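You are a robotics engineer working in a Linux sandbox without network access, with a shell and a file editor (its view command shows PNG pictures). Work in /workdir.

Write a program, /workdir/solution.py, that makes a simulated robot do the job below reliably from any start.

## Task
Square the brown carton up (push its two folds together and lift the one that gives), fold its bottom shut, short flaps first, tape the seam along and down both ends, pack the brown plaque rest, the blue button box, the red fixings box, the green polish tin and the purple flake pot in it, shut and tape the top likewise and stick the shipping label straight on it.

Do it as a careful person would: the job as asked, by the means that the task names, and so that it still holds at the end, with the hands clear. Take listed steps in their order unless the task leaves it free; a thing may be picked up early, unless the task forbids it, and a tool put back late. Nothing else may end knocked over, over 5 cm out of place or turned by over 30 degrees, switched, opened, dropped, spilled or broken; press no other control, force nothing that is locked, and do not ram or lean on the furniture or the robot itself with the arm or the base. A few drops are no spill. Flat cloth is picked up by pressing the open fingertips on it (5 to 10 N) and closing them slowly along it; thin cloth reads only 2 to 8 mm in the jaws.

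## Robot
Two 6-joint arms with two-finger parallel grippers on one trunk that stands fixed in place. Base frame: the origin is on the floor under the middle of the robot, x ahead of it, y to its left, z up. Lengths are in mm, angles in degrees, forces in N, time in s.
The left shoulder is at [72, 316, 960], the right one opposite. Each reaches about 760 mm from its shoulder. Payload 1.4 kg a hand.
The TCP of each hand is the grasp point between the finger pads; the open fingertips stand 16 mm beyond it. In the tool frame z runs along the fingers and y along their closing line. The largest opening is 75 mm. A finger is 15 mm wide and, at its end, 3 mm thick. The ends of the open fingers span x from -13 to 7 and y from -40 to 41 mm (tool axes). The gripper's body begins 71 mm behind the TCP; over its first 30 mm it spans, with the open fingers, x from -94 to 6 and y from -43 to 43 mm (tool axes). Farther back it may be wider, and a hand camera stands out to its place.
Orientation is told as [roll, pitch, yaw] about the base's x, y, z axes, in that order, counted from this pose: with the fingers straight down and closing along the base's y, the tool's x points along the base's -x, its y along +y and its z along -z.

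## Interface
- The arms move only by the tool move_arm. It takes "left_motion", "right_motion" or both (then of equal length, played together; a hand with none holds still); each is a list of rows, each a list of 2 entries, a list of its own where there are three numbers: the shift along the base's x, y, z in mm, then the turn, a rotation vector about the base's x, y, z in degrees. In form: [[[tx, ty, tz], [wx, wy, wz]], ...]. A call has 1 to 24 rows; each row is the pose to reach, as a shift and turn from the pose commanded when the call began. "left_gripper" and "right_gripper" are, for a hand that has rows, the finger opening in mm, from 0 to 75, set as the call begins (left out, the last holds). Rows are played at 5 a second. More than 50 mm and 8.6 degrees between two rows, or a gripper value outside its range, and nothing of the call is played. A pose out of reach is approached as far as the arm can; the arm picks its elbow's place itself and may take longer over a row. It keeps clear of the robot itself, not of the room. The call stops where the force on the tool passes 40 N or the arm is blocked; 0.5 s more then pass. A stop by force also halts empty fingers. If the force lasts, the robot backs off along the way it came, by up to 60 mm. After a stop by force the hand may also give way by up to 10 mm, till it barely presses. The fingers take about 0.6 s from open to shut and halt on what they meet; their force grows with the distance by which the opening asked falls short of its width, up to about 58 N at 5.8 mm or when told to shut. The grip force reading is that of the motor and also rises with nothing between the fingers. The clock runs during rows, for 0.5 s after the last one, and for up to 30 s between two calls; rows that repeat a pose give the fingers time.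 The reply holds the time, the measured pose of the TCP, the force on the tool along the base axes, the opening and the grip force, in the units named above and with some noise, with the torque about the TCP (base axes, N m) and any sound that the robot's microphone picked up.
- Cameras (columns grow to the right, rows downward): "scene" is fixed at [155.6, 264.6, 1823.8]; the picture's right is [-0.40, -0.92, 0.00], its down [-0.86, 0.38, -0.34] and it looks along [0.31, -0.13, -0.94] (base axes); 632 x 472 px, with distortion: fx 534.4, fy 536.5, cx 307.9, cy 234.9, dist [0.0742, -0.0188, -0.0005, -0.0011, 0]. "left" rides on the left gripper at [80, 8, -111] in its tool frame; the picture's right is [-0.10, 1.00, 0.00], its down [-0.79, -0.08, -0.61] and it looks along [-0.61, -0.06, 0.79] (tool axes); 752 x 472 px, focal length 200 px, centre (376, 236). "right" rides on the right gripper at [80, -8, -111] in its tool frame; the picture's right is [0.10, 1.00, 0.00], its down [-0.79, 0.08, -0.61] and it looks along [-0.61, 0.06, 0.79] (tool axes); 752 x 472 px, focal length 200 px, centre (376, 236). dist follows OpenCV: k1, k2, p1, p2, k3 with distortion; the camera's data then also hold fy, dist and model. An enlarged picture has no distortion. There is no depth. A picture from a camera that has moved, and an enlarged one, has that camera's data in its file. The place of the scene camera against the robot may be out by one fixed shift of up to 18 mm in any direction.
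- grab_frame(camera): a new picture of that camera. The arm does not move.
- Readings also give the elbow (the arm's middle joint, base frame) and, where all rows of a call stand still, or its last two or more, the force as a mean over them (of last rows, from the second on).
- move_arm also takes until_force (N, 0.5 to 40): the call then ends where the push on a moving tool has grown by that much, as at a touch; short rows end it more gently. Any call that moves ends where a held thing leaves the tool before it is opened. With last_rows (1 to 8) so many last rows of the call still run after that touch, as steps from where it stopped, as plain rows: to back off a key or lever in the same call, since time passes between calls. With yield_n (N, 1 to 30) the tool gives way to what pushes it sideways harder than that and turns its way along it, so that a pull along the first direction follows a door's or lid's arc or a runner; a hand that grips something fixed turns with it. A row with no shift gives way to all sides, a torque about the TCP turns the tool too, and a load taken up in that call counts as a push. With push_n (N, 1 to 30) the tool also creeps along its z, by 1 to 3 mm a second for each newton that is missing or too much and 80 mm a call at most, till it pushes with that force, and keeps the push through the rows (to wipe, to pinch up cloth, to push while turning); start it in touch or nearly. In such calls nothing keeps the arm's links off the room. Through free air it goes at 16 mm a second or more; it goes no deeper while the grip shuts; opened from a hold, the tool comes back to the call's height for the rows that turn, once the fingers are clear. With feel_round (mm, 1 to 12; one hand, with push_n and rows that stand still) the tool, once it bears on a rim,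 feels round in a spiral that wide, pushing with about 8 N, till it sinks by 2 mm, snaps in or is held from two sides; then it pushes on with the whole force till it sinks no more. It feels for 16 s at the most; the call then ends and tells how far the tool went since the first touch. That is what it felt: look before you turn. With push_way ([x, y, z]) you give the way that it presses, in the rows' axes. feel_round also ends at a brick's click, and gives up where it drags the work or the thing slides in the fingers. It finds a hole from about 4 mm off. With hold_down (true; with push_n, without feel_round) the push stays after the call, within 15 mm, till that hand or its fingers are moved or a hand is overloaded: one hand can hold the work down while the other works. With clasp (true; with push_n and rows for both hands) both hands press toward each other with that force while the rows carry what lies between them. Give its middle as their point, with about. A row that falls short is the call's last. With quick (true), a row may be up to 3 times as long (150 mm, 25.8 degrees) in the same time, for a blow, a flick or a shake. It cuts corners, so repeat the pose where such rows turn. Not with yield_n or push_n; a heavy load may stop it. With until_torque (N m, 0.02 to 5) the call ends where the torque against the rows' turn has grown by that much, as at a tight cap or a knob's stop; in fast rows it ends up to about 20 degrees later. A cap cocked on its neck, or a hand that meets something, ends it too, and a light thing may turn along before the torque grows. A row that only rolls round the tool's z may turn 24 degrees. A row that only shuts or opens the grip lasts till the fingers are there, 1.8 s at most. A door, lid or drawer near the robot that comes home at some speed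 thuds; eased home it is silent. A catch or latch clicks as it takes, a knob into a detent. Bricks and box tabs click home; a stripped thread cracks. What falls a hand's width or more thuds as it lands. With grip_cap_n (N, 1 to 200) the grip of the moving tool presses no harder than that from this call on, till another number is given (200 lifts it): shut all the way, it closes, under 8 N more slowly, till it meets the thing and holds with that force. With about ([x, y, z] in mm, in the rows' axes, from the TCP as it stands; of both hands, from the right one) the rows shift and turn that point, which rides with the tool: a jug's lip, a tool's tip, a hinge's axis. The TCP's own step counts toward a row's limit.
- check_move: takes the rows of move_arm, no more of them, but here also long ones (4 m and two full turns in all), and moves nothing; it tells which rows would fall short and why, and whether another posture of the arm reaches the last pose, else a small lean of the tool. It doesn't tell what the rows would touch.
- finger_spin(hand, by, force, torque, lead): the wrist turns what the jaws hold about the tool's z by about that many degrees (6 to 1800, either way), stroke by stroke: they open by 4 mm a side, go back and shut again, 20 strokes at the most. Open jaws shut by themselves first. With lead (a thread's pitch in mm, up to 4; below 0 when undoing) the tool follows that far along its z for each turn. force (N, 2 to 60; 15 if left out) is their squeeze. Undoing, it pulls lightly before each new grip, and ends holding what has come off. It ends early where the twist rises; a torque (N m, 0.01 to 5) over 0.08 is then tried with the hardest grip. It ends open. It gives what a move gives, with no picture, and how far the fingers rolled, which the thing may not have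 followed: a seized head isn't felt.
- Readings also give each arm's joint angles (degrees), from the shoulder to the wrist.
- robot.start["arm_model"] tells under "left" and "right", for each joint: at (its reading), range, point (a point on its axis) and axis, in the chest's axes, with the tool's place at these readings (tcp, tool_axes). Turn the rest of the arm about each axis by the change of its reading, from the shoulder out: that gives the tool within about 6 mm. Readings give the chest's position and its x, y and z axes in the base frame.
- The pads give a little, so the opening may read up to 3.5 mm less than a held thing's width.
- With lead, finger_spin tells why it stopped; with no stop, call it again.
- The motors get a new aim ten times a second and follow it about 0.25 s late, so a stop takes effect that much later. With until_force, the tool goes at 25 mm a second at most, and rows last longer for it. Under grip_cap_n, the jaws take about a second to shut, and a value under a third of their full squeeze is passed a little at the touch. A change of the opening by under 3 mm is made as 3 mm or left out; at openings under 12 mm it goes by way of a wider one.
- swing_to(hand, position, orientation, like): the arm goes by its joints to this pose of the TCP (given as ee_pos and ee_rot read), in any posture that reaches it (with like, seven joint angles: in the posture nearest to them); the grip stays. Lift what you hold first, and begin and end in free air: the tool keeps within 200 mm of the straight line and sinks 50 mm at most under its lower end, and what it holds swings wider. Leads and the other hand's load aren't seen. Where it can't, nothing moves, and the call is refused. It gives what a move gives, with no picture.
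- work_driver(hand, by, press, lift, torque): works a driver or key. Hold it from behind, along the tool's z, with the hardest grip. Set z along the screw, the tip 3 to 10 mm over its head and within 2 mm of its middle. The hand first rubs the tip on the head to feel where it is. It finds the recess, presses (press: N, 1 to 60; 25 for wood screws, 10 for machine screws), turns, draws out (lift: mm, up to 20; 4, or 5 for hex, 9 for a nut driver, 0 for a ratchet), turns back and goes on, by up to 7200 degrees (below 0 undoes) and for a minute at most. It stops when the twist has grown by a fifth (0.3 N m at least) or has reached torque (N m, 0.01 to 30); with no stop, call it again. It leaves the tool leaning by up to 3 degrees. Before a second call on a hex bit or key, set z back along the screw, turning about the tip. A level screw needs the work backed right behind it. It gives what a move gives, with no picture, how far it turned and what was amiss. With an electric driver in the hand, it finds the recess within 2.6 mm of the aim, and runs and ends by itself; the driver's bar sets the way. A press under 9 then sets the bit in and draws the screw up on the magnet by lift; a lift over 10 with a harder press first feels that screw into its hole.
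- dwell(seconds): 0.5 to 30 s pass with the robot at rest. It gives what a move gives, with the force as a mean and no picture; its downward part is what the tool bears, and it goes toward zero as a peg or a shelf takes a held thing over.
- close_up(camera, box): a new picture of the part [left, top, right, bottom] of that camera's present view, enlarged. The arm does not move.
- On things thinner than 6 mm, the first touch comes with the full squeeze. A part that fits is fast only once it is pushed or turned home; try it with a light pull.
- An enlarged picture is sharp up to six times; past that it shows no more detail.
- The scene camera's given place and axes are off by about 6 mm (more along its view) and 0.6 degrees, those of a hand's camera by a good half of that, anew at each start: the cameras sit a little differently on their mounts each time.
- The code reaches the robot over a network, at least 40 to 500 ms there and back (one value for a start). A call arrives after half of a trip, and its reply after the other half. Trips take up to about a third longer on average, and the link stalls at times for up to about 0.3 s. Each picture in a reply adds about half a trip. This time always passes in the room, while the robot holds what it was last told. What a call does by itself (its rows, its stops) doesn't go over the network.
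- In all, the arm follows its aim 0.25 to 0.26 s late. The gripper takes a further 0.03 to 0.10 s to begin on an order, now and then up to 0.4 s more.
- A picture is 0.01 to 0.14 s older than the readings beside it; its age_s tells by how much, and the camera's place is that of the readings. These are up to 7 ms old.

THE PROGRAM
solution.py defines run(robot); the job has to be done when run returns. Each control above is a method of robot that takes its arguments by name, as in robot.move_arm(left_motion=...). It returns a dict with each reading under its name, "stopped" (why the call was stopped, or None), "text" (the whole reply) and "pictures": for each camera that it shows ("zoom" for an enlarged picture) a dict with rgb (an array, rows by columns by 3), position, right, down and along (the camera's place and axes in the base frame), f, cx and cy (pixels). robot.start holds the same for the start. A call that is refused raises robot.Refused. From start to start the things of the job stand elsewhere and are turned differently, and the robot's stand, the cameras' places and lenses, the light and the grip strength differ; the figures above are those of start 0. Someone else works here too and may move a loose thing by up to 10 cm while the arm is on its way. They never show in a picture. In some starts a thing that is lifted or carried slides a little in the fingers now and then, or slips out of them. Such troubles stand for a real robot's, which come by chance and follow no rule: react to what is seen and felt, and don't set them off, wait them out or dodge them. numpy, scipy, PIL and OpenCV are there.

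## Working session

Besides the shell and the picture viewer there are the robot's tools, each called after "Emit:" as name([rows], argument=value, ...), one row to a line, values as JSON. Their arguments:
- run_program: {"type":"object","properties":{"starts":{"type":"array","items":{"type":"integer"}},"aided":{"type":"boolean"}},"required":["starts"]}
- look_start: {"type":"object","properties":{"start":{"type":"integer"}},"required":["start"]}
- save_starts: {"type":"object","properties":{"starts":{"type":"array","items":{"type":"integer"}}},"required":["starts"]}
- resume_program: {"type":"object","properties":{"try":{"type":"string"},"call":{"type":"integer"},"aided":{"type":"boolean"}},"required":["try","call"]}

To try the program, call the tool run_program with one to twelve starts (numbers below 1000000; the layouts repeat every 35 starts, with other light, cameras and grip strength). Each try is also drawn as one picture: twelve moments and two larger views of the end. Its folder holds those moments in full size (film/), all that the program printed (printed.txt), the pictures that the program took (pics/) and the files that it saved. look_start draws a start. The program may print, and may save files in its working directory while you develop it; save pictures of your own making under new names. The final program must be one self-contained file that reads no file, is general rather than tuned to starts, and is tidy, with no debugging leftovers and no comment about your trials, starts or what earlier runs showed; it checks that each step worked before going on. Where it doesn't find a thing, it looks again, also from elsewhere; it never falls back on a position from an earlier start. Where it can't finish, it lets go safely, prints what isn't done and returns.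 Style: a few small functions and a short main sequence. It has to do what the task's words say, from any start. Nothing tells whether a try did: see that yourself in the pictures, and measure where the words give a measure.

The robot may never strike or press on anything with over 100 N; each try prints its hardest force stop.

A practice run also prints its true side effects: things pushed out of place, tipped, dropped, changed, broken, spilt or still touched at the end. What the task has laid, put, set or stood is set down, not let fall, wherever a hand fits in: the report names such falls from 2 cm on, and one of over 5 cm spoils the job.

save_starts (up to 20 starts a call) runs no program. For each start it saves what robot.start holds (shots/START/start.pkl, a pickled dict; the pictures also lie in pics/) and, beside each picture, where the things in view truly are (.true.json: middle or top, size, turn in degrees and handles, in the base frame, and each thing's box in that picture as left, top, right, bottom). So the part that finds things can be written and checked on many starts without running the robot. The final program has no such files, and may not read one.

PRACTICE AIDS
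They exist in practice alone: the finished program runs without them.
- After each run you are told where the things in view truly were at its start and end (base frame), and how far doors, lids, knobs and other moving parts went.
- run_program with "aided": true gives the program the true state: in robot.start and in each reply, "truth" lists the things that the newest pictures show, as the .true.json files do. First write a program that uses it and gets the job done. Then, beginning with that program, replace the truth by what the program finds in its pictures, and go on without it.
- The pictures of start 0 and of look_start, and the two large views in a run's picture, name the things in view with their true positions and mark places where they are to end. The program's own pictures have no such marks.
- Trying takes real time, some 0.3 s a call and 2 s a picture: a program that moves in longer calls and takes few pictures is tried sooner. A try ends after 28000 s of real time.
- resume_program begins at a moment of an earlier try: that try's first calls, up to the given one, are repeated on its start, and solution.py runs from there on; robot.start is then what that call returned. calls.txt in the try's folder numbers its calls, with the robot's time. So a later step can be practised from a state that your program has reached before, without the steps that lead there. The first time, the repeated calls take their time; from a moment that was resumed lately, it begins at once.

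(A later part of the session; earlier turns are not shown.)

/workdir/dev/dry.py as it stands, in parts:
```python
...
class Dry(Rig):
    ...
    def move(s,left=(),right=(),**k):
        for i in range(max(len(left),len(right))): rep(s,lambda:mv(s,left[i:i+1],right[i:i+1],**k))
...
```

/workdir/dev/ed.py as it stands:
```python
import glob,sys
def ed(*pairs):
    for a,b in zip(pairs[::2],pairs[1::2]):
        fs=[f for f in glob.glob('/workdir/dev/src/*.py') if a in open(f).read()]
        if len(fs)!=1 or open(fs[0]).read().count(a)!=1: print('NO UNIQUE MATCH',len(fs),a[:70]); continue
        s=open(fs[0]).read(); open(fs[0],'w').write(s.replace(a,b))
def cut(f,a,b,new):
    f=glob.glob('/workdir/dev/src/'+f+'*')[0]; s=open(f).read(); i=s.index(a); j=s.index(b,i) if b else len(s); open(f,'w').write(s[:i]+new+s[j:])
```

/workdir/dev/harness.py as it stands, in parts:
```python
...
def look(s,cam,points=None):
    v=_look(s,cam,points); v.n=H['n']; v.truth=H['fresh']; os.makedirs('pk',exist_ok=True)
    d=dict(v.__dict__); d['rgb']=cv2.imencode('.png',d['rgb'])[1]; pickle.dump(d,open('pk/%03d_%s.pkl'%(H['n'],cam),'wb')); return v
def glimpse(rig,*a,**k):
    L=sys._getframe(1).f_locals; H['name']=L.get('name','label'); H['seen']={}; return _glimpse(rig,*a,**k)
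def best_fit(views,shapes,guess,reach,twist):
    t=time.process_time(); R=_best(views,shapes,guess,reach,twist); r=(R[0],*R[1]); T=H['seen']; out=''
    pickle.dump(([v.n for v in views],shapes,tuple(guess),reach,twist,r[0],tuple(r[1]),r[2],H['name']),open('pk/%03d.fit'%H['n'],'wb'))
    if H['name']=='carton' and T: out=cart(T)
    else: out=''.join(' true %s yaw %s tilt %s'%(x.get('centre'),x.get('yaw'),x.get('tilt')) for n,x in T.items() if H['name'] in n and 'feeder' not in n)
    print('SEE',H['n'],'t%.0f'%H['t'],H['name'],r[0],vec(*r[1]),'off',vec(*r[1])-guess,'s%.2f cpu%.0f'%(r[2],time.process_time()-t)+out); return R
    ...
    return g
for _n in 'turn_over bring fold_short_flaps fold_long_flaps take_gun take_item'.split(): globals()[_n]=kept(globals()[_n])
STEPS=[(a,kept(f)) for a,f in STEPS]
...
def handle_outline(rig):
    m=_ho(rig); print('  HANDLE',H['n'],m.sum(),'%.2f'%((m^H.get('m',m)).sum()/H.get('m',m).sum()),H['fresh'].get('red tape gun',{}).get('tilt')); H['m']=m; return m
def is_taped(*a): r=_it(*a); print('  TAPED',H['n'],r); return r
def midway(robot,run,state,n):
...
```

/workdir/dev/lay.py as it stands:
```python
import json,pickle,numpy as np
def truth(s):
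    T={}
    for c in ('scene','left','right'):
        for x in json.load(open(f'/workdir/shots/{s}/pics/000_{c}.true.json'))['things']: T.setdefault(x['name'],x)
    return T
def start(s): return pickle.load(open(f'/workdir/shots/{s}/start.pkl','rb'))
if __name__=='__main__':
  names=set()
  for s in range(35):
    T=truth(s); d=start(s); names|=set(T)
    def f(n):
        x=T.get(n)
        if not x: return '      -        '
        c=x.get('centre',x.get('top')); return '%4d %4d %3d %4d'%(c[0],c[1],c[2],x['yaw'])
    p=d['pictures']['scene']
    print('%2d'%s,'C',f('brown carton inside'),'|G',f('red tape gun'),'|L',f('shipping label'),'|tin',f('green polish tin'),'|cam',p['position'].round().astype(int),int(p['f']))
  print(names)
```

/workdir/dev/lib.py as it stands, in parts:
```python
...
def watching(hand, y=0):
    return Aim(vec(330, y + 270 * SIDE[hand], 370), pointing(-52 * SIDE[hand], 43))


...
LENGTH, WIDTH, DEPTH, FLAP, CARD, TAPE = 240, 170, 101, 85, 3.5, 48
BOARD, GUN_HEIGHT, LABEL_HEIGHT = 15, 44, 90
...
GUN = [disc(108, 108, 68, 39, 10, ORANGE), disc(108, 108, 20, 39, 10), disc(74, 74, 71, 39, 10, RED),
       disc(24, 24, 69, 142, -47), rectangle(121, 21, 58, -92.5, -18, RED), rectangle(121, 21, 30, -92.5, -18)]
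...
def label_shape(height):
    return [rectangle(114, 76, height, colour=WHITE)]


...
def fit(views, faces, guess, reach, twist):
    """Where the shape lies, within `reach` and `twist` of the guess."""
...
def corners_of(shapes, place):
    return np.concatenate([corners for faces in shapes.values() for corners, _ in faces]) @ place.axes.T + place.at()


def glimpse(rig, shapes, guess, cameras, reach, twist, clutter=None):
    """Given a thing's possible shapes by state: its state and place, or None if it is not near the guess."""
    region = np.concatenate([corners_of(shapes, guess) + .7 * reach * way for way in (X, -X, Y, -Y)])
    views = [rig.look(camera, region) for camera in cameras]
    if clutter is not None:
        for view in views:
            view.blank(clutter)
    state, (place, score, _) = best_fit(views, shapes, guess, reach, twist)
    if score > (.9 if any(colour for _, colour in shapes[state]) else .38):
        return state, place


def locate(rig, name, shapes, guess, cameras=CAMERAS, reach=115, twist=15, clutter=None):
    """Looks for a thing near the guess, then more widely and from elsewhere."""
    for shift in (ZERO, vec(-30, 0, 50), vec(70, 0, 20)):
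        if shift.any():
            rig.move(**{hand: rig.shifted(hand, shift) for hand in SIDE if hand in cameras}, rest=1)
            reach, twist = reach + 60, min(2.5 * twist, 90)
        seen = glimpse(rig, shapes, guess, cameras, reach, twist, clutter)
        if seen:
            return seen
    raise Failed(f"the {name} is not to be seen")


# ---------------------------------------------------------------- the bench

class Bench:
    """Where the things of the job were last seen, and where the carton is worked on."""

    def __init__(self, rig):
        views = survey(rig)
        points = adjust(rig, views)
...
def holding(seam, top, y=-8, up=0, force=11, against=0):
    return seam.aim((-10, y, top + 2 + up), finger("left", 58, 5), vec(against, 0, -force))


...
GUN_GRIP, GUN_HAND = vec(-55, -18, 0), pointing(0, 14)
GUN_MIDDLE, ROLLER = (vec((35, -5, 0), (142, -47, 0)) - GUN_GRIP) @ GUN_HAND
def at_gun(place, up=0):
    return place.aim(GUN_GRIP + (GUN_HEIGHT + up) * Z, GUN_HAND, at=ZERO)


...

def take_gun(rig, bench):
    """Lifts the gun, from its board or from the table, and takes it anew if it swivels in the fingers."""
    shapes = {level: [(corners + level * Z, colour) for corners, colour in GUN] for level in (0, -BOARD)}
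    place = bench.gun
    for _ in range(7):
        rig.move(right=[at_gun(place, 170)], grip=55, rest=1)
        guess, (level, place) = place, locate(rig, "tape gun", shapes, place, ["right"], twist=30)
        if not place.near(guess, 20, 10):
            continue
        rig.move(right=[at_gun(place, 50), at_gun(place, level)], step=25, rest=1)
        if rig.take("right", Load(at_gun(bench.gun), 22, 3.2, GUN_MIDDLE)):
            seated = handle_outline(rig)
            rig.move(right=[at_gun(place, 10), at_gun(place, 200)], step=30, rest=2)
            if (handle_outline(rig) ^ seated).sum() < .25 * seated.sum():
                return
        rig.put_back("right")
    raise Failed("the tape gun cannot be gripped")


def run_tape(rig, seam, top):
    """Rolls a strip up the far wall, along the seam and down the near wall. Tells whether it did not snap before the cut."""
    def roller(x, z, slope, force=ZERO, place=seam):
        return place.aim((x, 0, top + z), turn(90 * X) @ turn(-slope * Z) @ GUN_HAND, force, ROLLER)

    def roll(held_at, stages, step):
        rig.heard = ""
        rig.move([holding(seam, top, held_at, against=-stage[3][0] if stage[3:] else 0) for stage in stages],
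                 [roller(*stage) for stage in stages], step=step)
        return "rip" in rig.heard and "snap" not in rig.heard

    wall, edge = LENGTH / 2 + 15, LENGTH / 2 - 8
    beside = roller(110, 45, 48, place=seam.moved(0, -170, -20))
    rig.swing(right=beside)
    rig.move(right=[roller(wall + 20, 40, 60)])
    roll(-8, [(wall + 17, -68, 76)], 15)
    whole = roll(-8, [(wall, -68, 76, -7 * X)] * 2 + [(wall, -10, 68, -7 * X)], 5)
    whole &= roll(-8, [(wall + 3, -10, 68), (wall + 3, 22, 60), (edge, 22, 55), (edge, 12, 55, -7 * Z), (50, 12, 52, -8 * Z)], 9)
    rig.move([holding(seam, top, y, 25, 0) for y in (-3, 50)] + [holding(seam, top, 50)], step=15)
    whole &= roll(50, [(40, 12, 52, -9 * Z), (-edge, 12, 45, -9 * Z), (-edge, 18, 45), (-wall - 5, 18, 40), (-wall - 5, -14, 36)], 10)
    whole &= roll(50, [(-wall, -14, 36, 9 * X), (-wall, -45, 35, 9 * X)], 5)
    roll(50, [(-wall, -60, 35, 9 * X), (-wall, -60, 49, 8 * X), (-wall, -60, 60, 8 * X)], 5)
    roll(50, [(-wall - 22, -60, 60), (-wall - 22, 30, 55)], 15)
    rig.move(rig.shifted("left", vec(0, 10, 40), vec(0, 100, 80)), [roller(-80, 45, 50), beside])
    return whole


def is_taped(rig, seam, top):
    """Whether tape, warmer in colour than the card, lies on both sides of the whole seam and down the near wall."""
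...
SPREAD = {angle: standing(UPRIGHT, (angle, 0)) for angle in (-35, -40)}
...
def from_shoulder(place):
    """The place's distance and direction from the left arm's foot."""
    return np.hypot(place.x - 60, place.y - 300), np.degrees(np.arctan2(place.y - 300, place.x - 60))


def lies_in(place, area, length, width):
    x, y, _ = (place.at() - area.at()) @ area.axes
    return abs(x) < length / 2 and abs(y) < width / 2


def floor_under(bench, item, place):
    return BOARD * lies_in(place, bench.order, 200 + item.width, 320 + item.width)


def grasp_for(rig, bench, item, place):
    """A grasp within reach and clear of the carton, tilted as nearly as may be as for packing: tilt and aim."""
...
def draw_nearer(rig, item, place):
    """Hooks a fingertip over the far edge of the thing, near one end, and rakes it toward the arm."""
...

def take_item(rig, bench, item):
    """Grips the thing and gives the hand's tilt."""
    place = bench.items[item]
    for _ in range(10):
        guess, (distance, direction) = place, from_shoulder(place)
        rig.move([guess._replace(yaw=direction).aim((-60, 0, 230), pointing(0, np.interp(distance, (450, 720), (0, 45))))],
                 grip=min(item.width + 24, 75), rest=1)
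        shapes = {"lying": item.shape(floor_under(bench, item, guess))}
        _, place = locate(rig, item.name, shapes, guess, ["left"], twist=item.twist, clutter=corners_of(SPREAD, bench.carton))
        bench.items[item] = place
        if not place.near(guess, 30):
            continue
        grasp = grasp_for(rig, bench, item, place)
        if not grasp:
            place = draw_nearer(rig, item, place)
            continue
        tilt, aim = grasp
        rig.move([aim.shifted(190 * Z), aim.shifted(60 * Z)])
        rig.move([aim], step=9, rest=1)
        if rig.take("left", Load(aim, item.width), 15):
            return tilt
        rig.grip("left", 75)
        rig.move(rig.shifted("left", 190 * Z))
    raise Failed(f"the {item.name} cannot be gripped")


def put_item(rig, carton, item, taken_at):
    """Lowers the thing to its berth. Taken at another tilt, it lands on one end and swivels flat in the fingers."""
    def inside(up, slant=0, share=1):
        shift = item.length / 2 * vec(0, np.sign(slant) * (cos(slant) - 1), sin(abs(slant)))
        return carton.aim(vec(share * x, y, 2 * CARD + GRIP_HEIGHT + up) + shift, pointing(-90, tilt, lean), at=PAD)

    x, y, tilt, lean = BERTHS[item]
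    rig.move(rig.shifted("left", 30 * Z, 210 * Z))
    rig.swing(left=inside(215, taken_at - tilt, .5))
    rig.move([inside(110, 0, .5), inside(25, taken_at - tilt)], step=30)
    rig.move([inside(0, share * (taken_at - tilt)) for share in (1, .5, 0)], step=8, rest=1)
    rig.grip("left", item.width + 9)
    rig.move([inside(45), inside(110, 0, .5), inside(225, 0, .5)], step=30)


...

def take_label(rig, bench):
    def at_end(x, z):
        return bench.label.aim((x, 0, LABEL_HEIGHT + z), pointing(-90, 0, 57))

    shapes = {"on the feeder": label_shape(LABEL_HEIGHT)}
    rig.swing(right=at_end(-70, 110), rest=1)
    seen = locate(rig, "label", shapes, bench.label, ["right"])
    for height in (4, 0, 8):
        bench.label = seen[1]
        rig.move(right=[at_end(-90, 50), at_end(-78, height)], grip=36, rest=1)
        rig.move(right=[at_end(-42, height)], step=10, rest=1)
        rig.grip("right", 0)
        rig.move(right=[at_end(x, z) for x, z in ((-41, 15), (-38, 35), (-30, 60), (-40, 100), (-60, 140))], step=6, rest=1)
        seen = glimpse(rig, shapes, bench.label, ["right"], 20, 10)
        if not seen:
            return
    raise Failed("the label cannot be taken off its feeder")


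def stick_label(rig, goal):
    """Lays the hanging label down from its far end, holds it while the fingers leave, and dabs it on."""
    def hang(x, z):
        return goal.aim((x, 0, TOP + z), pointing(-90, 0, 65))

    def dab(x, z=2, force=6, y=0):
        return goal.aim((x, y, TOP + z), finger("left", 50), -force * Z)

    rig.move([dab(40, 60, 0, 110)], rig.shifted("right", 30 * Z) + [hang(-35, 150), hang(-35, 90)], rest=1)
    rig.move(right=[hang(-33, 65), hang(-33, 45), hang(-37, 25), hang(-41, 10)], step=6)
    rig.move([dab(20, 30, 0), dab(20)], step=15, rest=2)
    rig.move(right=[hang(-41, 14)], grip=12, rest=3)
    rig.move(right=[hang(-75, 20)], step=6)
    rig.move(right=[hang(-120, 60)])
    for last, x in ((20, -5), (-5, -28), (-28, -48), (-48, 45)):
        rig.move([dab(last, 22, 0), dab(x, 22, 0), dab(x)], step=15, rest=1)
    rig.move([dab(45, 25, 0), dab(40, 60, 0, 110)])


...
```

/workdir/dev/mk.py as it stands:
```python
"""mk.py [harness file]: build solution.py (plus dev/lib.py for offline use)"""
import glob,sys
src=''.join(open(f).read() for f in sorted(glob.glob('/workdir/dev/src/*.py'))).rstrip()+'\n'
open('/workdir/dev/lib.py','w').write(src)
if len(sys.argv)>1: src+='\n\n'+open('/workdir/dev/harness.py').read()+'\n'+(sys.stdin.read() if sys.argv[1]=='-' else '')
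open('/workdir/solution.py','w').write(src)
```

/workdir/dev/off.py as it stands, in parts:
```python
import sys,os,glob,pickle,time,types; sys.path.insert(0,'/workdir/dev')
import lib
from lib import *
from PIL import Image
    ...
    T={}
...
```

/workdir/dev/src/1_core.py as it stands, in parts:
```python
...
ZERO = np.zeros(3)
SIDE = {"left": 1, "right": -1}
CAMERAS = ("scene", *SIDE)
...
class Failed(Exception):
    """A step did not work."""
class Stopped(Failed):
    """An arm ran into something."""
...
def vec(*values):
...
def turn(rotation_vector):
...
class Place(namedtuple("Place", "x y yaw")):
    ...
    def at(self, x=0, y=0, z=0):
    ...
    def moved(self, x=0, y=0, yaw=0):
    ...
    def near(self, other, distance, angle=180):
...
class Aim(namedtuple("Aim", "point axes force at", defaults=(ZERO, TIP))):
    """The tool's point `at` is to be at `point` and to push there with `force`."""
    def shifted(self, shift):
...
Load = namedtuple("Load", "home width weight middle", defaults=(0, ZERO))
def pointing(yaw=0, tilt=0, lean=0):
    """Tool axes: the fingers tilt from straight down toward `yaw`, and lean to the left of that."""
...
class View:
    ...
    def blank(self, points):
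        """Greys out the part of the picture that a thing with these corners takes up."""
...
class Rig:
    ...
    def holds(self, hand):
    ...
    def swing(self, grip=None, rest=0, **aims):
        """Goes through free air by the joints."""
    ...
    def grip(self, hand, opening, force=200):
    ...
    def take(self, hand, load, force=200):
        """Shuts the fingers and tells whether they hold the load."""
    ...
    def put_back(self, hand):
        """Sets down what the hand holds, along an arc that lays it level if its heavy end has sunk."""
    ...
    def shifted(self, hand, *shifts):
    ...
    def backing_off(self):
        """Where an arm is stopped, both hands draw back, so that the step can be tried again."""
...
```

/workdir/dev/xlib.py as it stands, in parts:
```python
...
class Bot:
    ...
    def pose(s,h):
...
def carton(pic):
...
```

```bash
cd /workdir/dev; export OMP_NUM_THREADS=1; python - <<'E'
from ed import *
cut('3','def glimpse(',None,'''def glimpse(rig, shapes, guess, cameras, reach, twist, clutter=None):
    """Given a thing's possible shapes by state: the state that new pictures show best, and its fit."""
    region = np.concatenate([corners_of(shapes, guess) + .7 * reach * way for way in (X, -X, Y, -Y)])
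    views = [rig.look(camera, region) for camera in cameras]
    if clutter is not None:
        for view in views:
            view.blank(clutter)
    return best_fit(views, shapes, guess, reach, twist)


def locate(rig, name, shapes, guess, cameras=CAMERAS, reach=115, twist=15, clutter=None):
    """Looks for a thing near the guess, then more widely and from elsewhere. Gives its state and place."""
    for shift in (ZERO, vec(-30, 0, 50), vec(70, 0, 20)):
        if shift.any():
            rig.move(**{hand: rig.shifted(hand, shift) for hand in SIDE if hand in cameras}, rest=1)
            reach, twist = reach + 60, max(twist, min(2.5 * twist, 90))
        state, (place, score, _) = glimpse(rig, shapes, guess, cameras, reach, twist, clutter)
        if score > (.9 if any(colour for _, colour in shapes[state]) else .38):
            return state, place
    raise Failed(f"the {name} is not to be seen")


def home_in(rig, hand, opening, name, shape_at, viewpoint, place, **options):
    """Looks at a thing from the viewpoint that goes with its place, till two looks agree."""
    for _ in range(5):
        rig.move(**{hand: [viewpoint(place)]}, grip=opening, rest=2)
        guess, place = place, locate(rig, name, {"at rest": shape_at(place)}, place, [hand], **options)[1]
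        if place.near(guess, 9, 6):
            return place
    raise Stopped(f"the looks at the {name} do not agree")
''')
cut('4','def take_gun(','def run_tape(','''def grip_gun(rig, bench, guess):
    """Grips the gun where it lies, on its board or on the table."""
    def level(place):
        return 0 if lies_in(place.moved(39, 10), bench.board, 340, 280) else -BOARD

    def shape_at(place):
        return [(corners + level(place) * Z, colour) for corners, colour in GUN]

    found = home_in(rig, "right", 55, "tape gun", shape_at, lambda place: at_gun(place, 170), guess, twist=30)
    rig.move(right=[at_gun(found, 50), at_gun(found, level(found))], step=25, rest=1)
    if not rig.take("right", Load(at_gun(bench.gun), 22, 3.2, GUN_MIDDLE)):
        raise Stopped("the fingers have missed the tape gun")


def lift_gun(rig):
    rig.move(right=rig.shifted("right", 10 * Z, 200 * Z), step=30, rest=2)


def at_roller(place, x, z, slope, force=ZERO):
    return place.aim((x, 0, z), turn(90 * X) @ turn(-slope * Z) @ GUN_HAND, force, ROLLER)


def beside(seam, top):
    return at_roller(seam.moved(0, -170, -20), 110, top + 45, 48)


def take_gun(rig, bench, ready):
    """Brings the gun to the ready pose. If it swivels in the fingers, it is laid down and taken anew."""
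    def sits_firmly():
        return (handle_outline(rig) ^ seated).sum() < .25 * seated.sum()

    for _ in range(5):
        grip_gun(rig, bench, bench.gun)
        seated = handle_outline(rig)
        lift_gun(rig)
        if sits_firmly():
            rig.swing(right=ready)
            if sits_firmly():
                return
        rig.put_back("right")
    raise Failed("the tape gun does not sit firmly in the fingers")


def lay_gun_down(rig, bench):
    """Lays the gun in its place. If it has slipped out, it is looked for and picked up first."""
    for _ in range(5):
        with rig.backing_off():
            if "right" in rig.load and not rig.holds("right"):
                rig.swing(grip=55, rest=2, left=watching("left"), right=bench.gun.aim((-110, 0, 370), pointing(0, 25)))
                grip_gun(rig, bench, locate(rig, "tape gun", {"at rest": GUN}, bench.gun, ["scene", "right"], 220, 90)[1])
                lift_gun(rig)
            rig.put_back("right")
            return
    raise Failed("the tape gun cannot be laid back")


''')
cut('4','def run_tape(','def is_taped(','''def run_tape(rig, seam, top):
    """Rolls a strip up the far wall, along the seam and down the near wall. Tells whether it sounded whole."""
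    def roller(x, z, *more):
        return at_roller(seam, x, top + z, *more)

    def roll(held_at, stages, step):
        rig.move([holding(seam, top, held_at, against=-stage[3][0] if stage[3:] else 0) for stage in stages],
                 [roller(*stage) for stage in stages], step=step)

    wall, edge = LENGTH / 2 + 15, LENGTH / 2 - 8
    rig.move(right=[roller(wall + 20, 40, 60)])
    roll(-8, [(wall + 17, -68, 76)], 15)
    rig.heard = ""
    roll(-8, [(wall, -68, 76, -7 * X)] * 2 + [(wall, -10, 68, -7 * X)], 5)
    began = "rip" in rig.heard
    roll(-8, [(wall + 3, -10, 68), (wall + 3, 22, 60), (edge, 22, 55), (edge, 12, 55, -7 * Z), (50, 12, 52, -8 * Z)], 9)
    rig.move([holding(seam, top, y, 25, 0) for y in (-3, 50)] + [holding(seam, top, 50)], step=15)
    roll(50, [(40, 12, 52, -9 * Z), (-edge, 12, 45, -9 * Z), (-edge, 18, 45), (-wall - 5, 18, 40), (-wall - 5, -14, 36)], 10)
    roll(50, [(-wall, -14, 36, 9 * X), (-wall, -30, 36, 9 * X)], 5)
    whole = began and "snap" not in rig.heard
    roll(50, [(-wall, -60, 35, 9 * X), (-wall, -60, 49, 8 * X), (-wall, -60, 60, 8 * X)], 5)
    roll(50, [(-wall - 22, -60, 60), (-wall - 22, 30, 55)], 15)
    rig.move(right=[roller(-80, 45, 50), beside(seam, top)])
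    rig.move(rig.shifted("left", vec(0, 10, 40), vec(0, 100, 80)))
    return whole


''')
ed('''            take_gun(rig, bench)
            whole = run_tape(rig, bench.carton.moved(yaw=90), top)
        rig.put_back("right")
''','''            seam = bench.carton.moved(yaw=90)
            take_gun(rig, bench, beside(seam, top))
            whole = run_tape(rig, seam, top)
        lay_gun_down(rig, bench)
''')
cut('5','def take_item(','def put_item(','''def above_item(place):
    distance, direction = from_shoulder(place)
    return Aim(place.at(z=30), pointing(direction, np.interp(distance, (300, 720), (0, 50))), at=vec(20, 0, 200))


def take_item(rig, bench, item):
    """Grips the thing and gives the hand's tilt."""
    def shape_at(place):
        return item.shape(floor_under(bench, item, place))

    for _ in range(8):
        bench.items[item] = home_in(rig, "left", min(item.width + 24, 75), item.name, shape_at, above_item, bench.items[item],
                                    twist=item.twist, clutter=corners_of(SPREAD, bench.carton))
        grasp = grasp_for(rig, bench, item, bench.items[item])
        if not grasp:
            bench.items[item] = draw_nearer(rig, item, bench.items[item])
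            continue
        tilt, aim = grasp
        rig.move([aim.shifted(190 * Z), aim.shifted(60 * Z)])
        rig.move([aim], step=9, rest=1)
        if rig.take("left", Load(aim, item.width), 15):
            return tilt
        rig.grip("left", 75)
        rig.move(rig.shifted("left", 190 * Z))
    raise Failed(f"the {item.name} cannot be gripped")


''')
cut('5','def take_label(','def stick_label(','''def take_label(rig, bench):
    def at_end(place, x=-70, z=110):
        return place.aim((x, 0, LABEL_HEIGHT + z), pointing(-90, 0, 57))

    shape, place = label_shape(LABEL_HEIGHT), bench.label
    rig.swing(right=at_end(place))
    for height in (4, 0, 8):
        place = home_in(rig, "right", 36, "label", lambda _: shape, at_end, place)
        rig.move(right=[at_end(place, -90, 50), at_end(place, -78, height)], rest=1)
        rig.move(right=[at_end(place, -42, height)], step=10, rest=1)
        rig.grip("right", 0)
        rig.move(right=[at_end(place, x, z) for x, z in ((-41, 15), (-38, 35), (-30, 60), (-40, 100), (-60, 140))], step=6, rest=1)
        if glimpse(rig, {"on the feeder": shape}, place, ["right"], 20, 10)[1].score < 1.6:
            return
    raise Failed("the label cannot be taken off its feeder")


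''')
E
sed -i "s/'turn_over bring fold_short_flaps fold_long_flaps take_gun take_item'/'turn_over bring fold_short_flaps fold_long_flaps take_gun lay_gun_down take_item'/" harness.py; cat dry.py; python mk.py; python dry.py 2>&1 | tail -40
```

```text
"""kinematic dry run over the layouts: worst IK miss and clearance per primitive"""
from off import *
import lay,inspect,collections
def tp(T,n):
    x=T[n]; p=Place(*x['centre'][:2],x['yaw'])
    if n=='brown carton': p=p.moved(85,0,90)
    if n in('packing board','shipping label','label feeder'): p=p.moved(0,0,90)
    return p
def hand_pts(h,q,w):
    p,R,O,A=chain(h,q); s=SIDE[h]
    P=[(x,y*k,z) for k in (1,-1) for x,y,z in ((7,w/2+23,-53),(-25,w/2+7,-13),(-50,w/2+16,-35),(-95,w/2+23,-55),(-94,43,-73),(-94,43,-88),(6,43,-73),(6,43,-88))]+[(87+a,8*s+b,-124+c) for a in(-14,14) for b in(-14,14) for c in(-14,14)]
    P=np.array(P)@R.T+p; n=s*A[4]
    return np.r_[np.c_[P,np.zeros(len(P))],[[*(O[5]+n*k),29] for k in (0,65)],[[*(p+R@vec(-44,0,-115)),28]],[[*O[3],30]]]
def boxd(P,pl,sx,sy,z0,z1):
    d=(P[:,:3]-pl.at(z=(z0+z1)/2))@pl.axes; e=abs(d)-vec(sx,sy,z1-z0)/2
    return (np.linalg.norm(np.maximum(e,0),axis=1)+np.minimum(e.max(1),0)-P[:,3]).min()
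def cyld(P,c,r,z1):
    e=np.c_[np.hypot(*(P[:,:2]-c[:2]).T)-r,P[:,2]-z1]; return (np.linalg.norm(np.maximum(e,0),axis=1)+np.minimum(e.max(1),0)-P[:,3]).min()
class Dry(Rig):
    fake=0
    def call(s,c,**k): return dict(text='',stopped=None)
    def width(s,h): return s.fake
    def where(s,h,at=None): return ZERO
    def span(s): return 400 if s.stage=='prise' else 0
    def solve(s,h,aim):
        q=Rig.solve(s,h,aim); L=s.load; s.load={}; q0=Rig.solve(s,h,aim._replace(force=ZERO)) if aim.force.any() or L else q; s.load=L
        p,R=s.true_pose(h,q0); s.note('lean',-np.linalg.norm(turn_of(R@aim.axes.T))*(aim.force.any() or aim.point[2]<150),h[0]); s.note('miss',-np.linalg.norm(p+R@aim.at-aim.point),h[0]); return q0
    def note(s,k,v,what):
        o=s.res[s.stage].get(k)
        if o is None or v<o[0]: s.res[s.stage][k]=(v,what)
    def play(s,paths,grip=None,rest=0,**k):
        for h,path in paths.items():
            if grip is not None: s.w[h]=grip
            for g in path:
                for q in np.linspace(s.joints[h],g,2+int(abs(g-s.joints[h]).max()/8))[1:]:
                    P=hand_pts(h,q,s.w[h]); P[:,2]-=740
                    for n,f in s.obs.items():
                        if n not in s.skip: s.note('gap',f(P),h[0]+':'+n[:9])
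                s.joints[h]=g
def dry(n,only=None):
    T=lay.truth(n); rig=Dry(types.SimpleNamespace(start=lay.start(n))); rig.res=collections.defaultdict(dict); rig.w={'left':0,'right':0}; rig.skip=set()
    b=Bench.__new__(Bench); b.carton=tp(T,'brown carton') if 'brown carton' in T else Place(450,20,0); b.label=tp(T,'shipping label'); b.board=b.label.moved(45,72); b.gun=b.label.moved(43,157); b.items={i:tp(T,i.name) for i in ITEMS}
    ob=tp(T,'order board') if 'order board' in T else Place(*np.mean([p[:2] for p in b.items.values()],0),b.items[ITEMS[0]].yaw).moved(12,-5)
    b.order=ob; b.plan({11:395,6:359,27:355,8:345}.get(n,min(b.board.x-210,325)),700); only==['plan'] and print(n,vec(*b.flat),'%.0f'%b.ease_of_opening(b.flat),vec(*b.spot)); rig.obs={'table':lambda P:(P[:,2]-P[:,3]).min(),'oboard':lambda P:boxd(P,ob,200,320,0,15),'roll':lambda P:cyld(P,b.gun.at(39,10),55,73),'roller':lambda P:cyld(P,b.gun.at(135,-35),25,73),'handle':lambda P:boxd(P,b.gun.moved(-92,-18),121,21,0,58),
      'feeder':lambda P:boxd(P,b.label.moved(14),142,120,0,91),'plate':lambda P:boxd(P,Place(0,0,0),280,800,100,160)}
    for i,p in b.items.items(): rig.obs[i.name]=lambda P,i=i,p=p:boxd(P,p,i.length,i.width,0,15+i.height)
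    def st(name,f,*a,skip=(),back=True):
        if only and not any(o in name for o in only): return
        rig.stage=name; rig.skip=set(skip); f(rig,*a)
        if back: stand_back(rig,b.spot.y)
    rig.stage='_'; stand_back(rig,b.spot.y)
    def fake(rig,name,shapes,guess,*a,**k): return list(shapes)[-1],guess
    lib.locate=fake
    def dn(rig,item,place,_f=draw_nearer):
        new=_f(rig,item,place); rig.nd=getattr(rig,'nd',{}); rig.nd[item]=rig.nd.get(item,0)+1; rig.note('drag',-rig.nd[item],''); return new
    lib.draw_nearer=dn; lib.handle_outline=lambda r:np.ones(3,bool)
    st('drag',drag_flat,b.carton,b.flat); base=b.flat.moved(0,85); st('prise',prise,base); b.carton=b.spot._replace(x=np.clip(b.spot.x,b.flat.x-40,b.flat.x+40)); st('overbend',overbend,base,18,b.carton,5)
    st('turn1',stand_bottom_up,b)
    for fl,k in ((BOTTOM_UP,'B'),(UPRIGHT,'U')):
        lib.locate=fake; b.carton=b.spot
        st('short'+k,fold_short_flaps,b,fl); st('bring'+k,bring,b,fl,OPEN,b.taping); b.carton=b.taping; st('long'+k,fold_long_flaps,b,fl,back=False); rig.fake=21
        st('gun'+k,take_gun,b,back=False); st('tape'+k,run_tape,b.carton.moved(yaw=90),fl+105,skip=('roll','roller','handle'),back=False); st('ret'+k,Rig.put_back,'right')
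        if k=='B':
            st('upright',stand_upright,b); b.carton=b.spot=b.packing; st('spread',spread_flaps,b)
            for i in sorted(ITEMS,key=lambda i:np.hypot(b.items[i].x-60,b.items[i].y-300)):
                rig.fake=i.width; del rig.obs[i.name]; rig.obs['carton']=lambda P:min(boxd(P,b.spot,177,247,0,191),boxd(P,b.spot,170,320,150,185)); lib.locate=fake
                st('take '+i.name[:4],take_item,b,i,back=False)
                for j,(x,y,sx,sy,z) in enumerate(((85,0,4,240,191),(-85,0,4,240,191),(0,120,170,4,108),(0,-120,170,4,108))): rig.obs['wall%d'%j]=lambda P,a=(b.spot.moved(x,y),sx,sy,0,z):boxd(P,*a)
                def flapd(P):
                    d=P[:,:3]-b.spot.at(); u=np.c_[abs(d[:,1])-120,d[:,2]-106]; t=np.clip(u@vec(sin(35),cos(35)),0,85); sg=np.where((u@vec(-cos(35),sin(35))<0)&(t>0)&(t<85),-1,1)
                    return (sg*np.linalg.norm(u-t[:,None]*vec(sin(35),cos(35)),axis=1)-P[:,3]+1e3*((abs(d[:,0])>90)|(u[:,0]>60))).min()
                rig.obs['flap']=flapd
                st('put '+i.name[:4],put_item,b.spot,i,30,skip=['carton'])
                for j in ['carton','flap']+['wall%d'%j for j in range(4)]: del rig.obs[j]
    del rig.res['_']
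    return dict(rig.res)
def verbose(n,only):
    mv=Rig.move; sw=Rig.swing
    def rep(s,f):
        s.res[s.stage]={}; f(); r=s.res[s.stage]
        if r['lean'][0]<-4 or r['gap'][0]<10:
            h={'l':'left','r':'right'}[r['lean' if r['lean'][0]<-4 else 'gap'][1][0]]; P=hand_pts(h,s.joints[h],s.w[h]); P[:,2]-=740; o=[f for k,f in s.obs.items() if k[:9]==r['gap'][1][2:]][0]
            print(n,s.stage,h[0],s.aim[h].point.round(),'q',s.joints[h].round(),'lean %d gap %d %s pt%d'%(r['lean'][0],*r['gap'],np.argmin([o(P[i:i+1]) for i in range(len(P))])))
    def move(s,left=(),right=(),**k):
        for i in range(max(len(left),len(right))): rep(s,lambda:mv(s,left[i:i+1],right[i:i+1],**k))
    Dry.move=move; Dry.swing=lambda s,**k:rep(s,lambda:sw(s,**k)); dry(n,only)
if sys.argv[1:] and sys.argv[1].isdigit(): verbose(int(sys.argv[1]),sys.argv[2:])
elif __name__=='__main__':
    from multiprocessing import Pool
    R=Pool(2).starmap(dry,[(n,sys.argv[1:]) for n in range(35)])
    for st in R[0]:
        out='%-10s'%st
        for k,lim in (('gap',12),('lean',-3),('miss',-2),('drag',0)):
            L=sorted((r[st][k][0],n,r[st][k][1]) for n,r in enumerate(R) if k in r[st] and r[st][k][0]<lim)
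            if L: out+=' | %s(%d): '%(k,len(L))+' '.join('%d#%d%s'%x for x in L[:4])
        print(out)
multiprocessing.pool.RemoteTraceback: 
"""
Traceback (most recent call last):
  File "/workdir/dev/dry.py", line 62, in dry
    st('gun'+k,take_gun,b,back=False); st('tape'+k,run_tape,b.carton.moved(yaw=90),fl+105,skip=('roll','roller','handle'),back=False); st('ret'+k,Rig.put_back,'right')
    ~~^^^^^^^^^^^^^^^^^^^^^^^^^^^^^^^
  File "/workdir/dev/dry.py", line 49, in st
    rig.stage=name; rig.skip=set(skip); f(rig,*a)
                                        ~^^^^^^^^
TypeError: take_gun() missing 1 required positional argument: 'ready'
"""

The above exception was the direct cause of the following exception:

Traceback (most recent call last):
  File "/workdir/dev/dry.py", line 90, in <module>
    R=Pool(2).starmap(dry,[(n,sys.argv[1:]) for n in range(35)])
TypeError: take_gun() missing 1 required positional argument: 'ready'
```

```bash
cd /workdir/dev; export OMP_NUM_THREADS=1; sed -i "s/st('gun'+k,take_gun,b,back=False)/st('gun'+k,take_gun,b,beside(b.carton.moved(yaw=90),fl+105),back=False)/" dry.py; time python dry.py gun tape ret take 2>&1 | tail -40 | cut -c1-250
```

```text
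gunB       | gap(35): 6#15r:handle 6#5r:handle 6#3r:handle 6#2r:handle
tapeB      | lean(35): -6#11r -5#33l -4#10l -3#0r
retB       | gap(35): 6#15r:handle 6#5r:handle 6#3r:handle 6#2r:handle | lean(1): -5#11r
take brow  | lean(10): -4#23l -4#30l -3#1l -3#22l | drag(4): -2#4 -1#15 -1#20 -1#33
take gree 
take purp  | lean(7): -3#30l -3#18l -3#0l -3#21l
take red   | lean(1): -3#13l | drag(4): -1#9 -1#10 -1#17 -1#27
take blue  | lean(12): -4#30l -3#6l -3#31l -3#23l | drag(8): -2#9 -1#12 -1#13 -1#17
gunU       | gap(35): 6#15r:handle 6#5r:handle 6#3r:handle 6#2r:handle
tapeU      | lean(35): -6#33r -6#10r -6#0r -6#1r
retU       | gap(35): 6#15r:handle 6#5r:handle 6#3r:handle 6#2r:handle | lean(1): -5#11r
real	1m2.782s
user	1m49.679s
sys	0m0.134s
```

```bash
cd /workdir/dev; python mk.py - </dev/null; cp -r src src_bak_073
```

```text
(no output)
```

Emit:
run_program(starts=[21,22,23,24,25,26,27,28,29,30,31,32], aided=true)

```text
start 21: the program ran to its end; ended at 866 s after 397 calls; force stops 0; side effects: none; picture: runs/073_start21/film.png
truly, at the start (base frame, mm): brown carton middle [406.0, 117.0, 742.0], turned -80.0 degrees; brown plaque rest middle [446.0, 360.0, 767.0], turned 128.0 degrees; brown carton inside top [362.0, 109.0, 828.0], turned -80.0 degrees; blue button box middle [663.0, 472.0, 769.0], turned 128.0 degrees; red fixings box middle [544.0, 487.0, 770.0], turned 128.0 degrees; green polish tin middle [530.0, 374.0, 766.0], turned 128.0 degrees; purple flake pot middle [606.0, 402.0, 774.0], turned 128.0 degrees; shipping label middle [395.0, -423.0, 830.0], turned -94.0 degrees; brown carton back bottom flap middle [345.0, -67.0, 752.0], turned to 0.0 degrees (shut 90.0, open 0.0); brown carton front bottom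 flap middle [314.0, 100.0, 742.0], turned to 0.0 degrees (shut 90.0, open 0.0); brown carton left bottom flap middle [311.0, 135.0, 749.0], turned to 0.0 degrees (shut 90.0, open 0.0); brown carton right bottom flap middle [355.0, -101.0, 745.0], turned to -0.0 degrees (shut 90.0, open 0.0); brown carton back wall middle [437.0, -50.0, 752.0], turned to 178.0 degrees (shut 90.0, open 0.0); brown carton left wall middle [400.0, 152.0, 749.0], turned to 2.0 degrees (shut 90.0, open 0.0); brown carton right wall middle [443.0, -85.0, 745.0], turned to 2.0 degrees (shut 90.0, open 0.0); brown carton back top flap middle [529.0, -33.0, 752.0], turned to 0.0 degrees (shut 90.0, open 0.0)
truly, at the end (base frame, mm): brown carton middle [480.0, -116.0, 792.0], turned -167.0 degrees; brown carton inside top [460.0, -32.0, 748.0], turned -167.0 degrees; shipping label middle [470.0, -73.0, 845.0], turned -77.0 degrees; brown carton right top flap middle [383.0, -50.0, 839.0], turned to 90.0 degrees (shut 90.0, open 0.0); brown carton front top flap middle [470.0, -74.0, 843.0], turned to 90.3 degrees (shut 90.0, open 0.0); red tape gun middle [459.0, -272.0, 784.0], turned -5.0 degrees; label feeder middle [421.0, -425.0, 792.0], turned -94.0 degrees; brown carton right wall middle [341.0, -59.0, 792.0], turned to 89.9 degrees (shut 90.0, open 0.0); packing board middle [445.0, -354.0, 747.0], turned -94.0 degrees; brown carton back top flap middle [450.0, 11.0, 843.0], turned to 90.2 degrees (shut 90.0, open 0.0); brown carton left top flap middle [536.0, -14.0, 839.0], turned to 90.0 degrees (shut 90.0, open 0.0); brown carton back wall middle [440.0, 53.0, 792.0], turned to 90.1 degrees (shut 90.0, open 0.0); brown carton front bottom flap middle [470.0, -74.0, 742.0],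 turned to 90.0 degrees (shut 90.0, open 0.0)
truly, parts that move: brown carton back bottom flap turns from 90 (shut) to 0 (open) degrees: 0 at the start, -0.2 to 90.3 on the way, 90 at the end; brown carton front bottom flap turns from 90 (shut) to 0 (open) degrees: 0 at the start, -0.3 to 90.3 on the way, 90 at the end; brown carton left bottom flap turns from 90 (shut) to 0 (open) degrees: 0 at the start, 0 to 144 on the way, 89.7 at the end; brown carton right bottom flap turns from 90 (shut) to 0 (open) degrees: -0 at the start, -0 to 146.1 on the way, 89.7 at the end; brown carton back wall turns from 90 (shut) to 0 (open) degrees: 178 at the start, 45 to 178 on the way, 90.1 at the end; brown carton left wall turns from 90 (shut) to 0 (open) degrees: 2 at the start, 2 to 135 on the way, 89.9 at the end; brown carton right wall turns from 90 (shut) to 0 (open) degrees: 2 at the start, 2 to 135 on the way, 89.9 at the end; brown carton back top flap turns from 90 (shut) to 0 (open) degrees: 0 at the start, -0.8 to 90.3 on the way, 90.2 at the end

start 22: the program ran to its end; ended at 645 s after 314 calls; force stops 1, the hardest at 40 N; side effects: none; picture: runs/073_start22/film.png
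truly, at the start (base frame, mm): brown carton middle [479.0, 104.0, 742.0], turned -84.0 degrees; brown plaque rest middle [563.0, 353.0, 767.0], turned -121.0 degrees; brown carton inside top [435.0, 100.0, 828.0], turned -84.0 degrees; blue button box middle [379.0, 514.0, 769.0], turned -121.0 degrees; red fixings box middle [409.0, 398.0, 770.0], turned -121.0 degrees; green polish tin middle [519.0, 426.0, 766.0], turned -121.0 degrees; purple flake pot middle [465.0, 486.0, 774.0], turned -121.0 degrees; shipping label middle [396.0, -411.0, 830.0], turned -93.0 degrees; brown carton back bottom flap middle [403.0, -74.0, 752.0], turned to 0.0 degrees (shut 90.0, open 0.0); order board middle [456.0, 428.0, 747.0], turned -121.0 degrees; brown carton right bottom flap middle [411.0, -109.0, 745.0], turned to -0.0 degrees (shut 90.0, open 0.0); brown carton front bottom flap middle [386.0, 95.0, 742.0], turned to 0.0 degrees (shut 90.0, open 0.0); brown carton left bottom flap middle [386.0, 130.0, 749.0], turned to 0.0 degrees (shut 90.0, open 0.0); brown carton back wall middle [497.0, -65.0, 752.0], turned to 178.0 degrees (shut 90.0, open 0.0); brown carton left wall middle [476.0, 139.0, 749.0], turned to 2.0 degrees (shut 90.0, open 0.0); red tape gun middle [449.0, -257.0, 784.0], turned -3.0 degrees
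truly, at the end (base frame, mm): brown carton middle [525.0, 31.0, 792.0], turned -90.0 degrees; brown plaque rest middle [563.0, 353.0, 767.0], turned -121.0 degrees; brown carton inside top [439.0, 31.0, 748.0], turned -90.0 degrees; blue button box middle [413.0, 87.0, 761.0], turned 90.0 degrees; red fixings box middle [474.0, -45.0, 762.0], turned 90.0 degrees; green polish tin middle [520.0, 431.0, 766.0], turned -121.0 degrees; purple flake pot middle [375.0, 475.0, 774.0], turned -123.0 degrees; shipping label middle [396.0, -411.0, 830.0], turned -93.0 degrees; brown carton left top flap middle [438.0, 178.0, 872.0], turned to -40.3 degrees (shut 90.0, open 0.0); brown carton right top flap middle [439.0, -121.0, 872.0], turned to -39.8 degrees (shut 90.0, open 0.0); brown carton back top flap middle [352.0, 26.0, 886.0], turned to 1.0 degrees (shut 90.0, open 0.0); label feeder middle [422.0, -413.0, 792.0], turned -93.0 degrees; brown carton left wall middle [438.0, 150.0, 792.0], turned to 88.3 degrees (shut 90.0, open 0.0); red tape gun middle [449.0, -261.0, 784.0], turned -5.0 degrees; brown carton front top flap middle [524.0, 31.0, 886.0], turned to 1.1 degrees (shut 90.0, open 0.0); brown carton right wall middle [438.0, -93.0, 792.0], turned to 88.3 degrees (shut 90.0, open 0.0)
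truly, parts that move: brown carton back bottom flap turns from 90 (shut) to 0 (open) degrees: 0 at the start, 0 to 90.3 on the way, 90 at the end; brown carton right bottom flap turns from 90 (shut) to 0 (open) degrees: -0 at the start, -0 to 146.2 on the way, 89.9 at the end; brown carton front bottom flap turns from 90 (shut) to 0 (open) degrees: 0 at the start, 0 to 90.3 on the way, 90.2 at the end; brown carton left bottom flap turns from 90 (shut) to 0 (open) degrees: 0 at the start, 0 to 143.7 on the way, 89.9 at the end; brown carton back wall turns from 90 (shut) to 0 (open) degrees: 178 at the start, 45 to 178 on the way, 91.7 at the end; brown carton left wall turns from 90 (shut) to 0 (open) degrees: 2 at the start, 2 to 120.1 on the way, 88.3 at the end; brown carton left top flap turns from 90 (shut) to 0 (open) degrees: 0 at the start, -76.6 to 1.3 on the way, -40.3 at the end; brown carton front top flap turns from 90 (shut) to 0 (open) degrees: 0 at the start, -6.5 to 1.2 on the way, 1.1 at the end

start 23: the program ran to its end; ended at 835 s after 397 calls; force stops 0; side effects: none; picture: runs/073_start23/film.png
truly, at the start (base frame, mm): brown carton middle [477.0, 75.0, 742.0], turned -90.0 degrees; brown plaque rest middle [495.0, 509.0, 767.0], turned 38.0 degrees; brown carton inside top [432.0, 75.0, 828.0], turned -90.0 degrees; blue button box middle [607.0, 292.0, 769.0], turned 38.0 degrees; red fixings box middle [621.0, 411.0, 770.0], turned 38.0 degrees; green polish tin middle [509.0, 425.0, 766.0], turned 38.0 degrees; purple flake pot middle [537.0, 349.0, 774.0], turned 38.0 degrees; shipping label middle [446.0, -436.0, 830.0], turned -91.0 degrees; brown carton back bottom flap middle [383.0, -95.0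, 752.0], turned to 0.0 degrees (shut 90.0, open 0.0); brown carton front bottom flap middle [383.0, 75.0, 742.0], turned to 0.0 degrees (shut 90.0, open 0.0); brown carton left bottom flap middle [387.0, 110.0, 749.0], turned to 0.0 degrees (shut 90.0, open 0.0); brown carton back wall middle [477.0, -95.0, 752.0], turned to 178.0 degrees (shut 90.0, open 0.0); brown carton left wall middle [477.0, 110.0, 749.0], turned to 2.0 degrees (shut 90.0, open 0.0); brown carton back top flap middle [571.0, -95.0, 752.0], turned to 0.0 degrees (shut 90.0, open 0.0); brown carton front top flap middle [571.0, 75.0, 742.0], turned to 0.0 degrees (shut 90.0, open 0.0); brown carton left top flap middle [567.0, 110.0, 749.0], turned to 0.0 degrees (shut 90.0, open 0.0)
truly, at the end (base frame, mm): brown carton middle [461.0, -143.0, 792.0], turned -170.0 degrees; brown carton inside top [446.0, -58.0, 748.0], turned -170.0 degrees; blue button box middle [503.0, -21.0, 761.0], turned -172.0 degrees; shipping label middle [453.0, -97.0, 845.0], turned -79.0 degrees; brown carton right top flap middle [368.0, -72.0, 839.0], turned to 90.0 degrees (shut 90.0, open 0.0); brown carton front top flap middle [454.0, -101.0, 843.0], turned to 90.2 degrees (shut 90.0, open 0.0); brown carton right wall middle [326.0, -79.0, 792.0], turned to 89.8 degrees (shut 90.0, open 0.0); red tape gun middle [492.0, -279.0, 784.0], turned -2.0 degrees; brown carton back top flap middle [438.0, -15.0, 843.0], turned to 90.2 degrees (shut 90.0, open 0.0); label feeder middle [472.0, -436.0, 792.0], turned -91.0 degrees; brown carton left top flap middle [523.0, -44.0, 839.0], turned to 90.0 degrees (shut 90.0, open 0.0); packing board middle [492.0, -364.0, 747.0], turned -91.0 degrees; brown carton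 back wall middle [430.0, 28.0, 792.0], turned to 90.2 degrees (shut 90.0, open 0.0); brown carton front bottom flap middle [454.0, -101.0, 742.0], turned to 90.0 degrees (shut 90.0, open 0.0)
truly, parts that move: brown carton back bottom flap turns from 90 (shut) to 0 (open) degrees: 0 at the start, 0 to 90.3 on the way, 90 at the end; brown carton front bottom flap turns from 90 (shut) to 0 (open) degrees: 0 at the start, 0 to 90.3 on the way, 90 at the end; brown carton left bottom flap turns from 90 (shut) to 0 (open) degrees: 0 at the start, 0 to 145.1 on the way, 89.7 at the end; brown carton back wall turns from 90 (shut) to 0 (open) degrees: 178 at the start, 45 to 178 on the way, 90.2 at the end; brown carton left wall turns from 90 (shut) to 0 (open) degrees: 2 at the start, 2 to 120 on the way, 89.8 at the end; brown carton back top flap turns from 90 (shut) to 0 (open) degrees: 0 at the start, -0.5 to 90.3 on the way, 90.2 at the end; brown carton front top flap turns from 90 (shut) to 0 (open) degrees: 0 at the start, -6 to 90.3 on the way, 90.2 at the end; brown carton left top flap turns from 90 (shut) to 0 (open) degrees: 0 at the start, -77.9 to 137.3 on the way, 90 at the end

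start 24: the program ran to its end; ended at 923 s after 370 calls; force stops 0; side effects: none; picture: runs/073_start24/film.png
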